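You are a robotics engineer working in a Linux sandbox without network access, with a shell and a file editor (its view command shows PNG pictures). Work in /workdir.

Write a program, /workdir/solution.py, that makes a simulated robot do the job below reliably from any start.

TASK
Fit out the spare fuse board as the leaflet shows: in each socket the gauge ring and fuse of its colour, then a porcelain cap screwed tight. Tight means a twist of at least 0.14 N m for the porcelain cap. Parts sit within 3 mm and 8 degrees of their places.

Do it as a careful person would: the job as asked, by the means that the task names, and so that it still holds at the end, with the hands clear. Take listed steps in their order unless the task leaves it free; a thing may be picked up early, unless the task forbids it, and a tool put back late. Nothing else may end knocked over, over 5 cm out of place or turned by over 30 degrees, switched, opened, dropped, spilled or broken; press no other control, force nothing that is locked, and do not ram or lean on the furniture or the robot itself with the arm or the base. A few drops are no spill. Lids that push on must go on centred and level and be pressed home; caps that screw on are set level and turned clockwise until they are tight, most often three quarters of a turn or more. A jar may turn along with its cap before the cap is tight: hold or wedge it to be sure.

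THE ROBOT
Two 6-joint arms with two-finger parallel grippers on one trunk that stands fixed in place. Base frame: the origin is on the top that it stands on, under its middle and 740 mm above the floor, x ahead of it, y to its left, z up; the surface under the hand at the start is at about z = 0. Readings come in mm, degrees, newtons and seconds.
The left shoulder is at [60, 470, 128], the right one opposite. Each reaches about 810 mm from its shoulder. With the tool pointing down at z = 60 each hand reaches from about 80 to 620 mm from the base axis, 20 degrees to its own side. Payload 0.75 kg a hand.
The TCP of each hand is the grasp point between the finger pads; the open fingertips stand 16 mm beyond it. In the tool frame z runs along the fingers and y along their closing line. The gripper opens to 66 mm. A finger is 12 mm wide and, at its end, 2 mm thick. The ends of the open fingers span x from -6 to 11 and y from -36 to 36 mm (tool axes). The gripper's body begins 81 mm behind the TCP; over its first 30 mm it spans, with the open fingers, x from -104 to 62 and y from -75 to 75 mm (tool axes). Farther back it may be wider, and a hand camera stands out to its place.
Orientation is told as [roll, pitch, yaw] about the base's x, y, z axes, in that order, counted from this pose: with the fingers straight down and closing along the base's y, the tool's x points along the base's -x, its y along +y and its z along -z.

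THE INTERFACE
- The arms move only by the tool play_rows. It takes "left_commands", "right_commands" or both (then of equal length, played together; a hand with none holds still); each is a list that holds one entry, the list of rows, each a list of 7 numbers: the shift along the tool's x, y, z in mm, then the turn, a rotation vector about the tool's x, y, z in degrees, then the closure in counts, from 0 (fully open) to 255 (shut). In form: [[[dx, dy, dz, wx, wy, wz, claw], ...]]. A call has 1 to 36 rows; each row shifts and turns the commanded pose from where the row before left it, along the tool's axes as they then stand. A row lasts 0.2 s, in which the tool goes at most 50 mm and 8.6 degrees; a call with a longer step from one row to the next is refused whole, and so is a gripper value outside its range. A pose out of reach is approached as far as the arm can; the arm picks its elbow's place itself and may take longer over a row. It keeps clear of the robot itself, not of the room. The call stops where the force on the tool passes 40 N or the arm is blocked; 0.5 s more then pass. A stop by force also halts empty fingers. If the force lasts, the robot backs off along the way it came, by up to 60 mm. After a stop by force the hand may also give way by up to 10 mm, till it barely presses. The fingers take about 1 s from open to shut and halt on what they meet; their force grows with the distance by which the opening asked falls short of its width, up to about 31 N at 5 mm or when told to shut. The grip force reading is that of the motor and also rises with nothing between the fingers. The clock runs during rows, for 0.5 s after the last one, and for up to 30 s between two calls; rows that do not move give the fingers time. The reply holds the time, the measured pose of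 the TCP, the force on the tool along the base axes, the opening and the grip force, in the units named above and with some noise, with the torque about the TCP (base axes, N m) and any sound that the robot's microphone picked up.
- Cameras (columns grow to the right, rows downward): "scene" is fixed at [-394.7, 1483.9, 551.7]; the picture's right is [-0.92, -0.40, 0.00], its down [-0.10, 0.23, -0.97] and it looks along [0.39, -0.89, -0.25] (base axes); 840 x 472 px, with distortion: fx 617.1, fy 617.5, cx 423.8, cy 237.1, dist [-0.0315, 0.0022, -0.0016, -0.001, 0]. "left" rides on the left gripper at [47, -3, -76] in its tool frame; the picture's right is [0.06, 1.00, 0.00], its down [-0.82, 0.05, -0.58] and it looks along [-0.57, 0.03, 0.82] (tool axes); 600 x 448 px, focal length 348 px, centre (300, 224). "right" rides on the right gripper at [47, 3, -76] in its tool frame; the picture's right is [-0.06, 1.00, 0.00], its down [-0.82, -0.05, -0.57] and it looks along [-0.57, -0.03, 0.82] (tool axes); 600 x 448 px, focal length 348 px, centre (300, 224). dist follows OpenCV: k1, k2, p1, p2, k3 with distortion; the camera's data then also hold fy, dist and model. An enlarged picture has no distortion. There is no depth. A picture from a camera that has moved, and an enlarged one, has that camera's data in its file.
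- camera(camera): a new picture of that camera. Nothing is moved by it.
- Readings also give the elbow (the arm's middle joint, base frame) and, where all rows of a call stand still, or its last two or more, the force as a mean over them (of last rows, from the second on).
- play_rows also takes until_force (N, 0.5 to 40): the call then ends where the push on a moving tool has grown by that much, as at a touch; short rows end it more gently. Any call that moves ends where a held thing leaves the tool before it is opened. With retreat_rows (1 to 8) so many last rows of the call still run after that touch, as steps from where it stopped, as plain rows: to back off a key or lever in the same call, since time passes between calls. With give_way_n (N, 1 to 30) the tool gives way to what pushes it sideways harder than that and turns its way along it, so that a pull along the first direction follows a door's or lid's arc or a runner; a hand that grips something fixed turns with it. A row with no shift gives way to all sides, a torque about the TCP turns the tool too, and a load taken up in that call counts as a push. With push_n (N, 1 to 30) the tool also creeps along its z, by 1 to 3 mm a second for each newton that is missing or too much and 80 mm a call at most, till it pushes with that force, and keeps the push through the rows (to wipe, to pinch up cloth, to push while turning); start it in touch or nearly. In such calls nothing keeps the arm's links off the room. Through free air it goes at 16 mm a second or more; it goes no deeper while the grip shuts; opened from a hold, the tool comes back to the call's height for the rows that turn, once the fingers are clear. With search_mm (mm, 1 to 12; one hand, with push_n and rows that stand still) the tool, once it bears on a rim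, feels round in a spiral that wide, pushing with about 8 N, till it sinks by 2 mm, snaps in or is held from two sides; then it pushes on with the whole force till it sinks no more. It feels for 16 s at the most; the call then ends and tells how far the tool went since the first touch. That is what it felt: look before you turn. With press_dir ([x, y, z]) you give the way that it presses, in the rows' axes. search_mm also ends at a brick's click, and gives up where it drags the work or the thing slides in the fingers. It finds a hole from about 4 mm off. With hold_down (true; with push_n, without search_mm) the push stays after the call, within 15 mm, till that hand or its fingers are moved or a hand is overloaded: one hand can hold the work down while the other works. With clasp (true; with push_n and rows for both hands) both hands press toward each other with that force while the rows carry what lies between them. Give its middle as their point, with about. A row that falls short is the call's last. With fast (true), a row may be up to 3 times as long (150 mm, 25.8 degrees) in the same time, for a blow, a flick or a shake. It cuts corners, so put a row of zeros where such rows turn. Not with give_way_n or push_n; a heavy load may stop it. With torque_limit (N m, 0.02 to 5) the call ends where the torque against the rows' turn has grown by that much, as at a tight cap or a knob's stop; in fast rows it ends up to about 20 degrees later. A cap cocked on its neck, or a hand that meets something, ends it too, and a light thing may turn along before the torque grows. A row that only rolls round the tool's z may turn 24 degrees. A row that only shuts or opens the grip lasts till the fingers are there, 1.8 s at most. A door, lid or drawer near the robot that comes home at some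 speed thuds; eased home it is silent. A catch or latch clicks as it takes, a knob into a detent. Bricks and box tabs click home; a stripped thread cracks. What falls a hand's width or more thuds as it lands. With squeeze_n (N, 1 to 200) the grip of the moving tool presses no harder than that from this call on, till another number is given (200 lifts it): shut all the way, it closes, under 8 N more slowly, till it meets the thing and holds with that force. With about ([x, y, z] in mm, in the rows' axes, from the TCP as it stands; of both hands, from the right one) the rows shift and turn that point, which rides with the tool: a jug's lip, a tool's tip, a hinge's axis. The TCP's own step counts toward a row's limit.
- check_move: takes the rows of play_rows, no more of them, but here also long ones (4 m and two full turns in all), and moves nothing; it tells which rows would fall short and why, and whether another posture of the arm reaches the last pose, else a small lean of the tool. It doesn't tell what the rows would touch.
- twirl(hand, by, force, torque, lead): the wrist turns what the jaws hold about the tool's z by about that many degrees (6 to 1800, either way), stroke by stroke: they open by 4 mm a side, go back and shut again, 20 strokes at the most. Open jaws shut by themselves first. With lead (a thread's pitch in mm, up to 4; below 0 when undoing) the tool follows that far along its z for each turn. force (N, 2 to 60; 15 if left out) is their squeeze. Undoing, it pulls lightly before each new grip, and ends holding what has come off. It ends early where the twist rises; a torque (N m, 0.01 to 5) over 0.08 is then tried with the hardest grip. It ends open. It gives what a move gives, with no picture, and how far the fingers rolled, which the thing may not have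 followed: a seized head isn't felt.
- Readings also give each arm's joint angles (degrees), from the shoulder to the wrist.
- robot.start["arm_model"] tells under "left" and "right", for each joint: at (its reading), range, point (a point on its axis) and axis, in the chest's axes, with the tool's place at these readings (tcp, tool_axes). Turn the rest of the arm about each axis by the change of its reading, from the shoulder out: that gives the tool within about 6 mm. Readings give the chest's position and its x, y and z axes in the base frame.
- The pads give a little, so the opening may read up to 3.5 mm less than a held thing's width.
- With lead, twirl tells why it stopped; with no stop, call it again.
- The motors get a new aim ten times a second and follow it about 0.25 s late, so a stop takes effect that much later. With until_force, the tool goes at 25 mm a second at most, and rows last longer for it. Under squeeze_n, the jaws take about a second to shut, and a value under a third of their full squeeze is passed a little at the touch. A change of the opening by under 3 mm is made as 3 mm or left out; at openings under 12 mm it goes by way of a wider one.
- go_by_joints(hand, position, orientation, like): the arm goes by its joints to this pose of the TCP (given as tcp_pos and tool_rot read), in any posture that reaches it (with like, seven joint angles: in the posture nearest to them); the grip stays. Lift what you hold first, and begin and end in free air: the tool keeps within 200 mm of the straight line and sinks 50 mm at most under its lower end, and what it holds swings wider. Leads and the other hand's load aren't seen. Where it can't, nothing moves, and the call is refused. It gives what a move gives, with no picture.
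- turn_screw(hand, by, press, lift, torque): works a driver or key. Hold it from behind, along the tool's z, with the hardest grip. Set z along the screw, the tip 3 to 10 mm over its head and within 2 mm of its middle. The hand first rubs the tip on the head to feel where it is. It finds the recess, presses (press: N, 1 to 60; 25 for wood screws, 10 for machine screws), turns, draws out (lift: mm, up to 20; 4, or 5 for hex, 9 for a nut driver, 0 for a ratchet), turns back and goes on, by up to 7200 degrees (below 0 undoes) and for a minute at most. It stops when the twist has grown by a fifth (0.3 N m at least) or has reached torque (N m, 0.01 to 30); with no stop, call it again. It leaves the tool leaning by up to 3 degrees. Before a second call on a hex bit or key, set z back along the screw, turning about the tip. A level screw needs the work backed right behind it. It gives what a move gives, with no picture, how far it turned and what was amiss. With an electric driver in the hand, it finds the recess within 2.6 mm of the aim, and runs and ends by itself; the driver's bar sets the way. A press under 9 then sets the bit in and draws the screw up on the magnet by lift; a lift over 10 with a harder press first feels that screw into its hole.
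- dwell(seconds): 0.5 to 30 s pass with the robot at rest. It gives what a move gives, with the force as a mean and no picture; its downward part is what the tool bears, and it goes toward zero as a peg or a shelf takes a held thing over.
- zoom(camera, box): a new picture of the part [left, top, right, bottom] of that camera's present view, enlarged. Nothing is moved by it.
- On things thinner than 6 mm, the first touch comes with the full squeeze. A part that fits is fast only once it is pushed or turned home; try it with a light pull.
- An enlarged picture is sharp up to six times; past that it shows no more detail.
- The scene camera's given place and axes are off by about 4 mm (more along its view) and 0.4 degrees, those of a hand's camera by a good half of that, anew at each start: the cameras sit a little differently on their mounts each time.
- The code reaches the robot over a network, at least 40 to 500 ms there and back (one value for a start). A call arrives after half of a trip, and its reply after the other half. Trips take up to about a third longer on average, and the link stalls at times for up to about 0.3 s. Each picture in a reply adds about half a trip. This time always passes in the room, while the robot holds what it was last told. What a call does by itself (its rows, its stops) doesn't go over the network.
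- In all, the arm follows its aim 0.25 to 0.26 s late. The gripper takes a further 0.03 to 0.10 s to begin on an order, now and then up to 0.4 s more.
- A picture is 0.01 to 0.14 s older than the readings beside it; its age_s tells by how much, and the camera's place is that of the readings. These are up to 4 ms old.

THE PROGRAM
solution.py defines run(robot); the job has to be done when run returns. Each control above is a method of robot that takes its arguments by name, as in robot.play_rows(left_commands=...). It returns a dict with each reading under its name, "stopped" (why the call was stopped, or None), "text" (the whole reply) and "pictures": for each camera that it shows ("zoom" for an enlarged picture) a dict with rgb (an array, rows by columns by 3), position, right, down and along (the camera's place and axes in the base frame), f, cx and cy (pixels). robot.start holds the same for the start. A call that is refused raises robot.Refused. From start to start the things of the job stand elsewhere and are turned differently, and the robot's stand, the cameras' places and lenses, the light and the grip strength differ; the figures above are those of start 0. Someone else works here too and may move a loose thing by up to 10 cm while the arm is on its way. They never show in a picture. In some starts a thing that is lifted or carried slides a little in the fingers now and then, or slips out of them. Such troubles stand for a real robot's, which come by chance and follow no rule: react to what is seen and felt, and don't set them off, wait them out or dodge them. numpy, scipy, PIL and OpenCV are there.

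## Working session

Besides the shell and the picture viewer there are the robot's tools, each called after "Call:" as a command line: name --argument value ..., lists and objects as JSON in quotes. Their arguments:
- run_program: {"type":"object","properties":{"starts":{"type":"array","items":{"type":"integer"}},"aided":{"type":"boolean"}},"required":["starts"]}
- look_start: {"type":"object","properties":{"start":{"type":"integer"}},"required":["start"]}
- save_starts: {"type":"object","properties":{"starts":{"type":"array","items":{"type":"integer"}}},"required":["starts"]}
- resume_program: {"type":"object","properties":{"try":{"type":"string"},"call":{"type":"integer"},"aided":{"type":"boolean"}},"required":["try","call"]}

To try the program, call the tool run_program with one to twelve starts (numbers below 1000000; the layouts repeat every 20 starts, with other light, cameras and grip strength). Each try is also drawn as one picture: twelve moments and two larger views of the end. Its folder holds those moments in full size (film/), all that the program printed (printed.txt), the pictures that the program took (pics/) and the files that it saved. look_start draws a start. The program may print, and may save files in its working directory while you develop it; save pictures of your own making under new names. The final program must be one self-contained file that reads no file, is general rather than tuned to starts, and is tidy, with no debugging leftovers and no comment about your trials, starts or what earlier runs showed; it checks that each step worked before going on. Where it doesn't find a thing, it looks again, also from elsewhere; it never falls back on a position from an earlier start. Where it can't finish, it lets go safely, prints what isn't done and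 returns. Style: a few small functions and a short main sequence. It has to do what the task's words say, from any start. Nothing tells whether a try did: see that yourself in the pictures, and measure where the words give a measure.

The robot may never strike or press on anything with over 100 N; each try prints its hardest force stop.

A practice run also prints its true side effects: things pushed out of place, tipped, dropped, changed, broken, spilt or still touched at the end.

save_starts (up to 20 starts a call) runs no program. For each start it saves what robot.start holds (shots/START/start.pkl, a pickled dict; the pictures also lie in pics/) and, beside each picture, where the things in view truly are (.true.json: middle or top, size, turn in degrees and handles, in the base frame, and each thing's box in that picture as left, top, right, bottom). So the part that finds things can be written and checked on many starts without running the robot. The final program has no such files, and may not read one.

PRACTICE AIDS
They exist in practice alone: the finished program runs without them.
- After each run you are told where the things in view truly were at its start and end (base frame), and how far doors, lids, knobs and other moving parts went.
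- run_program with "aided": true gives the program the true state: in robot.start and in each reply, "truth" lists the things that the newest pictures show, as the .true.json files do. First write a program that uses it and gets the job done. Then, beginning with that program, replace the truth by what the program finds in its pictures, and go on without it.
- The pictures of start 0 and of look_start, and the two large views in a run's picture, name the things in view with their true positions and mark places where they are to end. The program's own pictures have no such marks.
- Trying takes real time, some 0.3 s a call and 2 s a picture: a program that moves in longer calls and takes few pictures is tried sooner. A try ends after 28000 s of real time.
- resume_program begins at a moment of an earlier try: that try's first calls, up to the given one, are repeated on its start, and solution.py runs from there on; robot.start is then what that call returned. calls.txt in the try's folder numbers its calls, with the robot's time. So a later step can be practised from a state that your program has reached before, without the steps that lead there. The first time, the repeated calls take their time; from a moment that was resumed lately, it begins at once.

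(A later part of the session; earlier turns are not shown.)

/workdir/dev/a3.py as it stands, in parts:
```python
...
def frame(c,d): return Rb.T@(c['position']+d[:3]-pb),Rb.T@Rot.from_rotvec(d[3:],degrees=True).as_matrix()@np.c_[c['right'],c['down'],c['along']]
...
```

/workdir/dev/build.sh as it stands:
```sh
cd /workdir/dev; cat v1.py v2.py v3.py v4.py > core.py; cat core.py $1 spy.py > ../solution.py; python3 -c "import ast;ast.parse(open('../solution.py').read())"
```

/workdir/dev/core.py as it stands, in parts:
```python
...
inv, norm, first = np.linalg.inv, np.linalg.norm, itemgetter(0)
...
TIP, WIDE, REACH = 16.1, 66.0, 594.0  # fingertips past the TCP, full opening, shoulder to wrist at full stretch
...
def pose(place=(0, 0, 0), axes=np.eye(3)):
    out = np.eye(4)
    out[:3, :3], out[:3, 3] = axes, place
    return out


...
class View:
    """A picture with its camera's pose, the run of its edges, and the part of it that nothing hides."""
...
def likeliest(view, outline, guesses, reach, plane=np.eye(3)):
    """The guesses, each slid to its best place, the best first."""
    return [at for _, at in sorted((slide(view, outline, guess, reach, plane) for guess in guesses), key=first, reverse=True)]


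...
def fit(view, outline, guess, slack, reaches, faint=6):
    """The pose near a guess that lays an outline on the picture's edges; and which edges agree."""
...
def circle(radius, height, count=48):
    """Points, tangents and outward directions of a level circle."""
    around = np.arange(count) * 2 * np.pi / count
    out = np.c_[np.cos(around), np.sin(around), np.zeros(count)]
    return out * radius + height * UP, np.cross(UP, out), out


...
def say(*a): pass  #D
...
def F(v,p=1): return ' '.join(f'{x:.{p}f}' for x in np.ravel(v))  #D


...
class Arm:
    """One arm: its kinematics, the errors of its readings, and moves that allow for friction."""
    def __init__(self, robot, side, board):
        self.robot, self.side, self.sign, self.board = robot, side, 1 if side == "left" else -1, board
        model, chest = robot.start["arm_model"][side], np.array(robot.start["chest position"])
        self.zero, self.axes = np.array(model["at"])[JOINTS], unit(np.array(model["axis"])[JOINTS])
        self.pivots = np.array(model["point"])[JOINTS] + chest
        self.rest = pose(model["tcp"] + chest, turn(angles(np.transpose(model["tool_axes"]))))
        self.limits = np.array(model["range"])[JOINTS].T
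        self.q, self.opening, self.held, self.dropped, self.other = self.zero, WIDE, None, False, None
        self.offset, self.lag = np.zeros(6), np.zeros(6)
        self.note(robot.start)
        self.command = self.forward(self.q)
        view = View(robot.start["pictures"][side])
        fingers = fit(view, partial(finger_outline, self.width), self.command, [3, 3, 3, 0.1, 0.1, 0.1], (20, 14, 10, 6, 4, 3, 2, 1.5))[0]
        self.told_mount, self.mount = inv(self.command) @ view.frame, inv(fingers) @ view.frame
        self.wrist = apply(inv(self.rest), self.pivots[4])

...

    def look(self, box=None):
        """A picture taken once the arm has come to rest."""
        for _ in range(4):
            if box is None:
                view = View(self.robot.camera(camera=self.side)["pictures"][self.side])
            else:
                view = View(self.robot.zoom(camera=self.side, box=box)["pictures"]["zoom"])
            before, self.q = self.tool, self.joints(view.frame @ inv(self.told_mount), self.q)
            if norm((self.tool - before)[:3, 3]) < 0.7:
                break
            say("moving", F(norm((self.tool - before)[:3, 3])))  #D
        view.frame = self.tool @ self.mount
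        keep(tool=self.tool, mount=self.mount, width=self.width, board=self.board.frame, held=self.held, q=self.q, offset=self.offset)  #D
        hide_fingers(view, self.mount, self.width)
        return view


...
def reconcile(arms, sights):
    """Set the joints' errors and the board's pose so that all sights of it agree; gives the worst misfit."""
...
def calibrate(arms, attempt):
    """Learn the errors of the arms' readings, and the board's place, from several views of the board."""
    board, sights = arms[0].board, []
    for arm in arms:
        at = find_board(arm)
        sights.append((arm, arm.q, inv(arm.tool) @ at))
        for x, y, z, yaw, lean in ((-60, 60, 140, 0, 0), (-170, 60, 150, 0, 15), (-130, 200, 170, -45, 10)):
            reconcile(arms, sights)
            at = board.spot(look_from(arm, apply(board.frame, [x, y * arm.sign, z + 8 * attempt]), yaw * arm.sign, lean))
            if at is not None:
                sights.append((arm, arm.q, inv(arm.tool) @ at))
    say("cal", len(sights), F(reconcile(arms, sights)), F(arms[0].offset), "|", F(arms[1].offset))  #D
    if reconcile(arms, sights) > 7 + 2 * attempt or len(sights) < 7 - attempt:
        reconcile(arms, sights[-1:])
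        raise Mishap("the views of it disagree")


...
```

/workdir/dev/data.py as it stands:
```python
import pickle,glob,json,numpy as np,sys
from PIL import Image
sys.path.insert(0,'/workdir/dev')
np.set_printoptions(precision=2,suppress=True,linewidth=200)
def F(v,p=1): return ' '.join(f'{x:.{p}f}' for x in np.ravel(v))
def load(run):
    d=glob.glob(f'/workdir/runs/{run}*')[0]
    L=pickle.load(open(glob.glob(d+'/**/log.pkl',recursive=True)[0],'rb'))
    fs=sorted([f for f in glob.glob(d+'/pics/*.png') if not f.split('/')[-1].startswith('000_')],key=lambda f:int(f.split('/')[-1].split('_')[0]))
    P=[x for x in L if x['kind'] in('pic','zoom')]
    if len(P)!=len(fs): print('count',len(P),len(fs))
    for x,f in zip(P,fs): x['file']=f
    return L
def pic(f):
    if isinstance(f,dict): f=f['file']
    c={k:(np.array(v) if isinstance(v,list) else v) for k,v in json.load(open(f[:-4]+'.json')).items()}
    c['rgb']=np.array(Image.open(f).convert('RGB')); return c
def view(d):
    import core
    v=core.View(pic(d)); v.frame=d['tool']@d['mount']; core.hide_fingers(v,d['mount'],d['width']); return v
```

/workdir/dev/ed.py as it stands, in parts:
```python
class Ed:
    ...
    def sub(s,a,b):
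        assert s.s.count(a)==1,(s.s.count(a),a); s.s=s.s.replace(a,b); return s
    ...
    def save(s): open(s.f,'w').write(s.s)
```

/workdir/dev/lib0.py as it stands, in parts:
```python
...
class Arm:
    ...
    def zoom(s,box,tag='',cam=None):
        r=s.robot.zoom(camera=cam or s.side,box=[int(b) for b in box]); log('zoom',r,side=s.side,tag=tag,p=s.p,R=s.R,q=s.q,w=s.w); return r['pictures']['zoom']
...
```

```bash
cd /workdir/dev; cat v1.py v2.py v3.py v4.py > core.py; cat > c1.py <<'E'
from data import *
import core,cv2,os
from core import *
ims=[]
S=sys.argv[1:] or sorted(os.listdir('../shots'),key=int)
for s in S:
    st=pickle.load(open(f'../shots/{s}/start.pkl','rb'))
    class R: start=st
    out=[]
    for side in('right','left'):
        a=Arm(R,side,None)
        v=View(st['pictures'][side])
        f,h=fit(v,partial(finger_outline,a.width),a.command,[3,3,3,.1,.1,.1],(20,14,10,6,4,3,2,1.5))
        out.append(f'{side[0]} w{a.width:.1f} d {F((inv(a.command)@f)[:3,3])} hits {h.sum()}/{len(h)}')
        if len(S)<=3:
            im=np.ascontiguousarray(st['pictures'][side]['rgb']).copy()
            for p,k in zip(v.dbg[0],v.dbg[2]): cv2.circle(im,tuple(int(x) for x in p),2,(0,255,0) if k else (255,0,0),-1)
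            ims.append(im)
    print(s,' | '.join(out))
if ims: Image.fromarray(np.vstack([np.hstack(ims[i:i+2]) for i in range(0,len(ims),2)])).save('m.png')
E
python3 c1.py; python3 c1.py 11450 17696 >/dev/null
```

```text
0 r w66.0 d 4.1 2.1 -4.6 hits 76/78 | l w66.0 d -0.1 -0.1 3.0 hits 67/78
1 r w65.9 d -1.8 -0.4 0.7 hits 68/78 | l w65.9 d -3.0 0.0 3.4 hits 63/78
2 r w66.0 d -0.1 -0.7 0.9 hits 71/78 | l w66.0 d -0.9 -1.1 7.0 hits 66/78
3 r w66.0 d -1.0 -0.9 0.2 hits 64/78 | l w66.0 d 0.5 -0.6 2.7 hits 70/78
4 r w66.0 d -0.1 -1.6 -4.3 hits 72/78 | l w66.0 d 0.9 0.8 -3.2 hits 71/78
5 r w66.0 d 3.9 -0.1 -0.2 hits 66/78 | l w66.0 d 1.5 1.8 0.6 hits 66/78
6 r w66.0 d 0.8 0.0 -1.1 hits 74/78 | l w66.0 d -0.4 -0.6 0.8 hits 77/78
7 r w66.0 d 1.0 0.1 0.5 hits 69/78 | l w66.0 d 3.0 -1.8 -2.6 hits 76/78
8 r w65.9 d 2.1 -0.7 -0.3 hits 74/78 | l w65.9 d 0.6 -0.4 -0.1 hits 67/78
9 r w66.1 d 2.8 -2.3 -3.2 hits 63/78 | l w66.1 d 3.4 -0.6 -5.4 hits 68/78
10 r w66.0 d -0.8 1.4 1.2 hits 71/78 | l w66.0 d 0.1 1.6 -0.3 hits 64/78
11 r w65.9 d 0.9 0.4 1.0 hits 56/78 | l w65.9 d 2.4 1.5 2.5 hits 65/78
12 r w66.0 d -3.1 3.6 4.4 hits 72/78 | l w66.0 d 1.4 -1.2 1.9 hits 71/78
13 r w66.1 d 4.4 -1.4 -0.8 hits 76/78 | l w66.1 d -1.2 -0.9 -1.4 hits 77/78
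14 r w66.0 d 3.6 -0.6 -1.3 hits 61/78 | l w66.0 d 0.8 2.5 0.0 hits 77/78
15 r w66.0 d 2.1 -0.3 -0.2 hits 73/78 | l w66.0 d 0.4 2.8 -0.1 hits 75/78
16 r w65.9 d -3.0 1.0 4.6 hits 63/78 | l w65.9 d 1.9 0.5 -0.3 hits 74/78
17 r w66.1 d 3.5 1.9 -1.0 hits 67/78 | l w66.1 d 0.4 1.1 -1.5 hits 70/78
18 r w66.0 d -0.9 0.6 -1.4 hits 78/78 | l w66.0 d 0.7 -2.5 -1.0 hits 70/78
19 r w66.1 d 0.2 0.1 -0.0 hits 71/78 | l w66.1 d 4.0 0.1 -0.0 hits 69/78
11450 r w66.0 d 2.8 1.9 -3.3 hits 72/78 | l w66.0 d 1.2 -0.1 2.8 hits 34/78
15614 r w65.9 d 3.4 0.5 -1.8 hits 77/78 | l w65.9 d 4.6 1.0 -4.5 hits 78/78
17696 r w66.0 d 0.2 -0.5 0.4 hits 30/78 | l w66.0 d -0.8 -0.0 1.9 hits 76/78
18737 r w66.0 d 1.8 1.4 2.5 hits 68/78 | l w66.0 d -0.3 0.3 2.4 hits 71/78
```

View /workdir/dev/m.png

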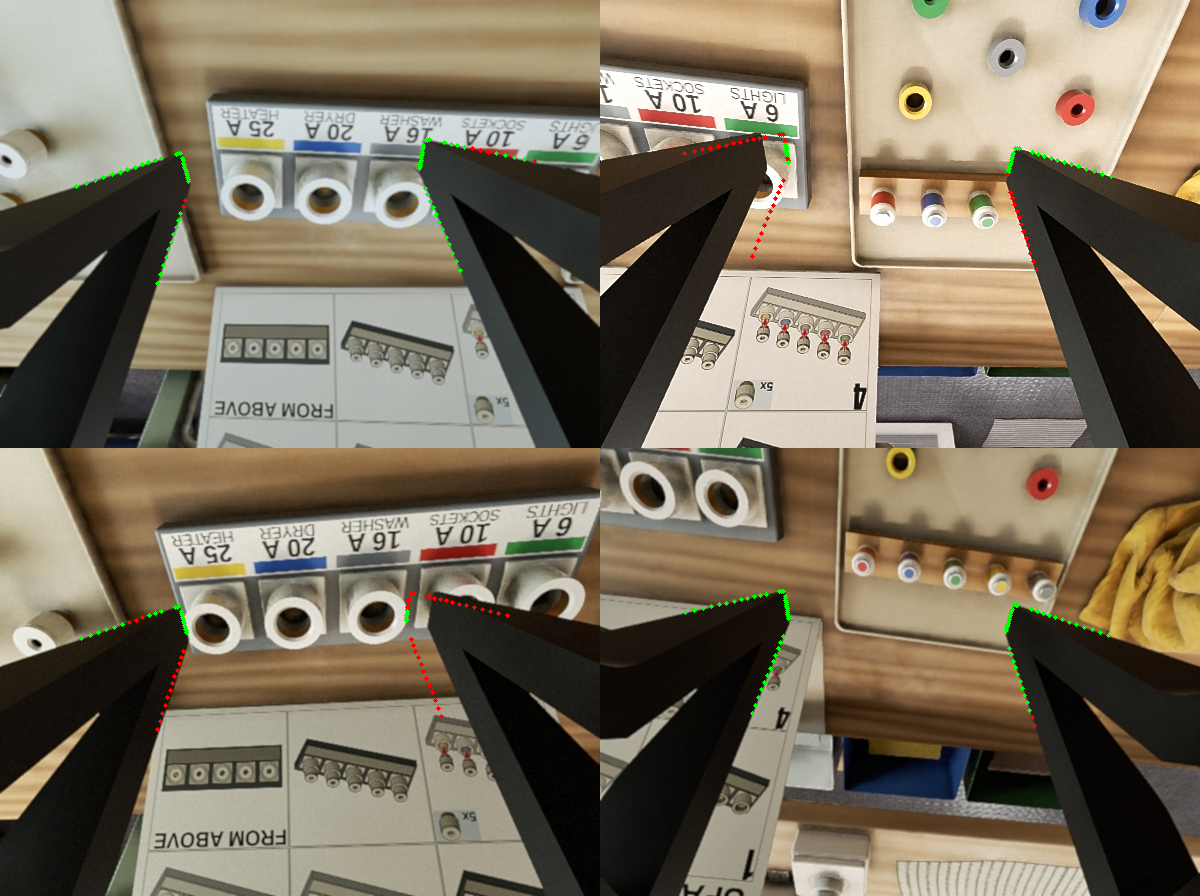

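```bash
cd /workdir/dev
cat > c2.py <<'E'
from data import *
import core,cv2,os,time
from core import *
from multiprocessing import Pool
def ff(view,told_mount,width):
    told, outline = view.frame @ inv(told_mount), partial(finger_outline, width)
    guesses = [pose(depth * view.frame[:3, 2]) @ told for depth in range(-20, 21)]
    at,hits=max((fit(view, outline, guess, [3,3,3,.1,.1,.1], (6,4,3,2,1.5)) for guess in likeliest(view, outline, guesses, 10, view.frame[:3,:3])[:5]), key=lambda each: each[1].sum())
    return (inv(told)@at)[:3,3],hits
def job(d):
    out=[]
    st=pickle.load(open('../shots/0/start.pkl','rb'))
    class R: start=st
    for side in('right','left'):
        tm=Arm(R,side,None).told_mount
        fs=sorted(glob.glob(f'{d}/pics/*_{side}.png'),key=lambda f:int(f.split('/')[-1].split('_')[0]))[:5]
        t=time.time(); r=[ff(View(pic(f)),tm,66) for f in fs]
        D=np.array([x[0] for x in r])
        out.append(f'{side[0]} d0 {F(D[0])} med {F(np.median(D,0))} ptp {F(np.ptp(D,axis=0))} h {[int(x[1].sum()) for x in r]}')
    return d.split('start')[-1]+' '+' | '.join(out)+f' {(time.time()-t)/5:.2f}s'
with Pool(4) as p:
    for o in p.map(job,sorted(glob.glob('../runs/02[35]_*'))): print(o)
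E
python3 c2.py
```

```text
1040 r d0 1.9 0.6 1.1 med 2.0 0.6 1.0 ptp 0.1 0.0 0.2 h [66, 67, 71, 69, 62] | l d0 0.6 -1.4 5.2 med 0.7 -1.4 4.9 ptp 0.1 0.0 0.2 h [66, 77, 71, 69, 61] 0.40s
10409 r d0 2.7 -0.1 1.1 med 2.7 -0.1 1.0 ptp 0.1 0.0 0.1 h [65, 64, 62, 68, 57] | l d0 -0.5 1.1 -0.7 med -0.5 1.1 -0.7 ptp 0.0 0.1 0.3 h [69, 67, 64, 66, 71] 0.41s
2081 r d0 1.2 0.2 1.4 med 1.2 0.2 1.2 ptp 0.1 0.0 0.2 h [68, 72, 72, 62, 74] | l d0 1.0 -1.8 0.7 med 0.9 -1.8 0.7 ptp 0.1 0.0 0.2 h [75, 75, 72, 72, 72] 0.41s
3122 r d0 1.5 0.3 -1.6 med 1.5 0.2 -1.6 ptp 0.1 0.0 0.2 h [67, 73, 65, 69, 65] | l d0 -1.3 -2.6 0.0 med -1.3 -2.5 -0.0 ptp 0.1 0.0 0.2 h [73, 55, 60, 60, 66] 0.44s
4163 r d0 4.0 -1.2 -4.2 med 4.0 -1.2 -4.2 ptp 0.1 0.0 0.2 h [62, 72, 61, 48, 69] | l d0 0.0 1.1 1.5 med 0.0 1.1 1.5 ptp 0.1 0.1 0.1 h [70, 73, 62, 66, 70] 0.40s
5204 r d0 2.1 0.2 -1.5 med 2.1 0.2 -1.6 ptp 0.1 0.1 0.3 h [66, 72, 57, 53, 62] | l d0 -0.1 -0.5 -0.3 med -0.1 -0.5 -0.3 ptp 0.0 0.0 0.1 h [75, 68, 55, 63, 66] 0.39s
6245 r d0 2.1 3.1 4.3 med 2.1 3.1 4.3 ptp 0.1 0.0 0.2 h [68, 64, 69, 71, 62] | l d0 4.2 1.6 -2.1 med 4.2 1.6 -2.2 ptp 0.0 0.0 0.1 h [70, 76, 71, 66, 78] 0.41s
7286 r d0 4.8 1.5 -1.8 med 4.8 1.5 -1.8 ptp 0.0 0.0 0.2 h [73, 68, 67, 57, 72] | l d0 0.5 0.2 0.7 med 0.5 0.2 0.6 ptp 0.1 0.1 0.6 h [69, 50, 64, 63, 59] 0.39s
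8327 r d0 3.3 1.6 -0.0 med 3.3 1.6 -0.1 ptp 0.1 0.0 0.2 h [64, 74, 68, 62, 61] | l d0 -3.3 -1.0 5.8 med -3.3 -1.0 5.7 ptp 0.0 0.0 0.1 h [77, 66, 64, 65, 71] 0.40s
9368 r d0 1.6 -0.6 -2.3 med 1.6 -0.6 -2.3 ptp 0.0 0.0 0.2 h [76, 63, 69, 71, 71] | l d0 1.3 1.1 -1.7 med 1.3 1.1 -1.7 ptp 0.1 0.0 0.1 h [77, 69, 71, 67, 69] 0.39s
11450 r d0 3.3 1.1 -3.4 med 3.3 1.1 -3.5 ptp 0.1 0.0 0.3 h [72, 69, 66, 53, 71] | l d0 4.8 -3.3 -5.9 med 4.8 -3.3 -5.8 ptp 0.0 0.1 0.1 h [69, 75, 68, 72, 68] 0.41s
12491 r d0 6.3 0.4 -4.6 med 6.3 0.4 -4.6 ptp 0.1 0.1 0.2 h [68, 59, 62, 58, 70] | l d0 -3.1 -0.4 -0.6 med -3.2 -0.4 -0.6 ptp 0.1 0.0 0.2 h [71, 71, 63, 74, 75] 0.39s
13532 r d0 -0.9 -2.3 2.3 med -0.9 -2.3 2.3 ptp 0.1 0.0 0.2 h [75, 72, 73, 64, 68] | l d0 1.3 3.1 1.3 med 1.3 3.1 1.2 ptp 0.0 0.0 0.2 h [77, 56, 73, 63, 70] 0.41s
14573 r d0 4.3 2.4 -2.9 med 4.3 2.4 -2.9 ptp 1.3 1.2 4.0 h [63, 55, 63, 60, 58] | l d0 -0.4 -0.3 2.1 med -0.4 -0.3 2.1 ptp 0.0 0.0 0.1 h [74, 72, 59, 69, 64] 0.40s
15614 r d0 3.3 0.1 -1.9 med 3.3 0.1 -1.9 ptp 0.0 0.0 0.1 h [76, 76, 70, 70, 72] | l d0 4.3 0.9 -4.8 med 4.3 0.8 -4.7 ptp 0.0 0.0 0.0 h [78, 74, 76, 68, 75] 0.40s
16655 r d0 -1.9 -1.0 2.9 med -1.9 -1.0 2.8 ptp 0.1 0.0 0.2 h [72, 68, 61, 61, 65] | l d0 2.8 0.2 -2.5 med 2.7 0.2 -2.5 ptp 0.1 0.0 0.1 h [75, 70, 64, 54, 71] 0.41s
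17696 r d0 3.8 2.0 -7.6 med 3.8 2.0 -7.6 ptp 0.1 0.1 0.2 h [69, 76, 67, 65, 63] | l d0 -1.0 -0.1 2.0 med -1.0 -0.1 1.9 ptp 0.1 0.0 0.2 h [76, 64, 67, 68, 70] 0.19s
18737 r d0 2.3 0.5 2.3 med 2.4 0.4 2.0 ptp 0.1 0.2 0.4 h [68, 69, 72, 69, 69] | l d0 -0.0 0.5 2.2 med -0.0 0.4 2.2 ptp 0.1 0.0 0.2 h [71, 78, 65, 69, 73] 0.18s
19778 r d0 2.2 3.2 -1.4 med 2.2 3.2 -1.4 ptp 0.0 0.0 0.1 h [78, 75, 66, 55, 71] | l d0 -1.6 -0.1 3.9 med -1.6 -0.1 3.8 ptp 0.0 0.0 0.2 h [74, 76, 63, 69, 76] 0.19s
20819 r d0 0.7 -0.5 1.9 med 0.7 -0.5 1.9 ptp 0.1 0.0 0.2 h [73, 69, 65, 66, 64] | l d0 0.0 0.6 1.3 med 0.1 0.6 1.2 ptp 0.1 0.0 0.2 h [68, 63, 66, 66, 68] 0.18s
```

```bash
cd /workdir/dev; grep -n "look(" v?.py; cat ed.py; cat > e1.py <<'E'
from ed import Ed
e=Ed('v2.py')
e.sub('''        fingers = fit(view, partial(finger_outline, self.width), self.command, [3, 3, 3, 0.1, 0.1, 0.1], (20, 14, 10, 6, 4, 3, 2, 1.5))[0]
        self.told_mount, self.mount = inv(self.command) @ view.frame, inv(fingers) @ view.frame
''','''        self.told_mount = self.mount = inv(self.command) @ view.frame
        self.mounts = []
        self.find_fingers(view)
''')
e.sub('''    def look(self, box=None):
        """A picture taken once the arm has come to rest."""
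        for _ in range(4):
            if box is None:
                view = View(self.robot.camera(camera=self.side)["pictures"][self.side])
            else:
                view = View(self.robot.zoom(camera=self.side, box=box)["pictures"]["zoom"])
''','''    def find_fingers(self, view):
        """Learn how the camera truly sits from where it shows the fingers; the clearest sight so far counts."""
        outline, axes = partial(finger_outline, self.width), view.frame[:3, :3]
        guesses = [pose(depth * axes[:, 2]) @ view.frame @ inv(self.told_mount) for depth in range(-20, 21)]
        fits = [fit(view, outline, guess, [3, 3, 3, 0.1, 0.1, 0.1], (6, 4, 3, 2, 1.5))
                for guess in likeliest(view, outline, guesses, 10, axes)[:5]]
        at, hits = max(fits, key=lambda each: each[1].sum())
        say("fingers", hits.sum(), F((self.told_mount @ inv(view.frame) @ at)[:3, 3]))  #D
        if hits.mean() > 0.6:
            self.mounts.append((hits.sum(), inv(at) @ view.frame))
            self.mount = max(self.mounts, key=first)[1]

    def look(self):
        """A picture taken once the arm has come to rest."""
        for _ in range(4):
            view = View(self.robot.camera(camera=self.side)["pictures"][self.side])
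''')
e.sub('''        view.frame = self.tool @ self.mount
''','''        if len(self.mounts) < 5 and self.opening == WIDE:
            self.find_fingers(view)
        view.frame = self.tool @ self.mount
''')
e.save()
e=Ed('v4.py')
e.sub('''    if reconcile(arms, sights) > 7 + 2 * attempt or len(sights) < 7 - attempt:
''','''    if reconcile(arms, sights) > 7 + 2 * attempt or len(sights) < 7 - attempt or not all(arm.mounts for arm in arms):
''')
e.save()
E
python3 e1.py; sh build.sh; sed -i 's/^    return d.split.*/    return d.split("start")[-1]+" "+" | ".join(out)/' c2.py; cat > c3.py <<'E'
from data import *
import core,os
from core import *
core.say=lambda *a: print(*a,end=' | ')
for s in sorted(os.listdir('../shots'),key=int):
    st=pickle.load(open(f'../shots/{s}/start.pkl','rb'))
    class R: start=st
    print(s,end=' ')
    A={side:Arm(R,side,None) for side in('right','left')}; print()
for f in sorted(glob.glob('../runs/025_start14573/pics/*_right.png'),key=lambda f:int(f.split('/')[-1].split('_')[0]))[:5]: A['right'].find_fingers(View(pic(f)))
E
python3 c3.py; echo; cat ../runs/025_start15614/printed.txt; grep -n -i "stop" ../runs/025_start15614/calls.txt | cut -c1-220 | head -20
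```

```text
v2.py:161:    def look(self, box=None):
v4.py:24:    return arm.look()
v4.py:115:    found = matches(arm.look(), part.outline, [at], 7)
v4.py:143:    view = arm.look()
class Ed:
    def __init__(s,f): s.f=f; s.s=open(f).read()
    def sub(s,a,b):
        assert s.s.count(a)==1,(s.s.count(a),a); s.s=s.s.replace(a,b); return s
    def span(s,a,b,new):
        i=s.s.index(a); j=s.s.index(b,i); s.s=s.s[:i]+new+s.s[j:]; return s
    def save(s): open(s.f,'w').write(s.s)
0 fingers 76 4.1 2.1 -4.6 | fingers 68 -0.1 -0.1 3.0 | 
1 fingers 68 -1.8 -0.4 0.7 | fingers 64 -3.0 0.0 3.4 | 
2 fingers 71 -0.1 -0.7 0.9 | fingers 66 -0.9 -1.1 7.0 | 
3 fingers 64 -1.0 -0.9 0.2 | fingers 70 0.5 -0.6 2.7 | 
4 fingers 72 -0.0 -1.6 -4.3 | fingers 71 0.9 0.8 -3.2 | 
5 fingers 66 3.9 -0.1 -0.2 | fingers 66 1.5 1.8 0.6 | 
6 fingers 74 0.8 0.0 -1.1 | fingers 77 -0.4 -0.6 0.8 | 
7 fingers 71 1.0 0.1 0.5 | fingers 76 3.0 -1.9 -2.6 | 
8 fingers 74 2.1 -0.7 -0.3 | fingers 67 0.6 -0.4 -0.1 | 
9 fingers 63 2.8 -2.3 -3.2 | fingers 69 3.5 -0.6 -5.4 | 
10 fingers 72 -0.8 1.4 1.2 | fingers 64 0.1 1.6 -0.3 | 
11 fingers 57 0.9 0.4 1.0 | fingers 66 2.4 1.5 2.5 | 
12 fingers 72 -3.1 3.6 4.4 | fingers 71 1.4 -1.2 1.9 | 
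13 fingers 76 4.4 -1.4 -0.8 | fingers 76 -1.2 -0.9 -1.4 | 
14 fingers 61 3.6 -0.6 -1.4 | fingers 76 0.8 2.5 0.0 | 
15 fingers 73 2.1 -0.3 -0.2 | fingers 75 0.4 2.8 -0.1 | 
16 fingers 63 -3.0 1.0 4.6 | fingers 74 1.9 0.5 -0.3 | 
17 fingers 68 3.5 1.9 -1.0 | fingers 70 0.4 1.1 -1.5 | 
18 fingers 78 -0.9 0.6 -1.4 | fingers 70 0.7 -2.5 -1.0 | 
19 fingers 71 0.2 0.1 -0.0 | fingers 70 4.0 0.1 -0.0 | 
11450 fingers 73 2.8 1.9 -3.3 | fingers 71 4.7 -3.3 -5.8 | 
15614 fingers 77 3.4 0.5 -1.8 | fingers 78 4.6 1.0 -4.5 | 
17696 fingers 68 3.8 2.8 -7.9 | fingers 76 -0.8 -0.0 1.9 | 
18737 fingers 68 1.8 1.4 2.5 | fingers 71 -0.3 0.3 2.4 | 
fingers 65 3.7 3.3 -2.7 | fingers 55 2.5 4.6 1.1 | fingers 63 3.7 3.3 -2.8 | fingers 60 3.7 3.3 -2.9 | fingers 59 3.7 3.4 -2.6 | 
cap for the green socket: tight at 0.60 N m
cap for the red socket: tight at 0.46 N m
cap for the yellow socket: tight at 0.39 N m
cap for the blue socket: the arm stopped short
cap for the blue socket: tight at 0.39 N m
cap for the grey socket: tight at 0.51 N m
All rings, fuses and caps are fitted.
```

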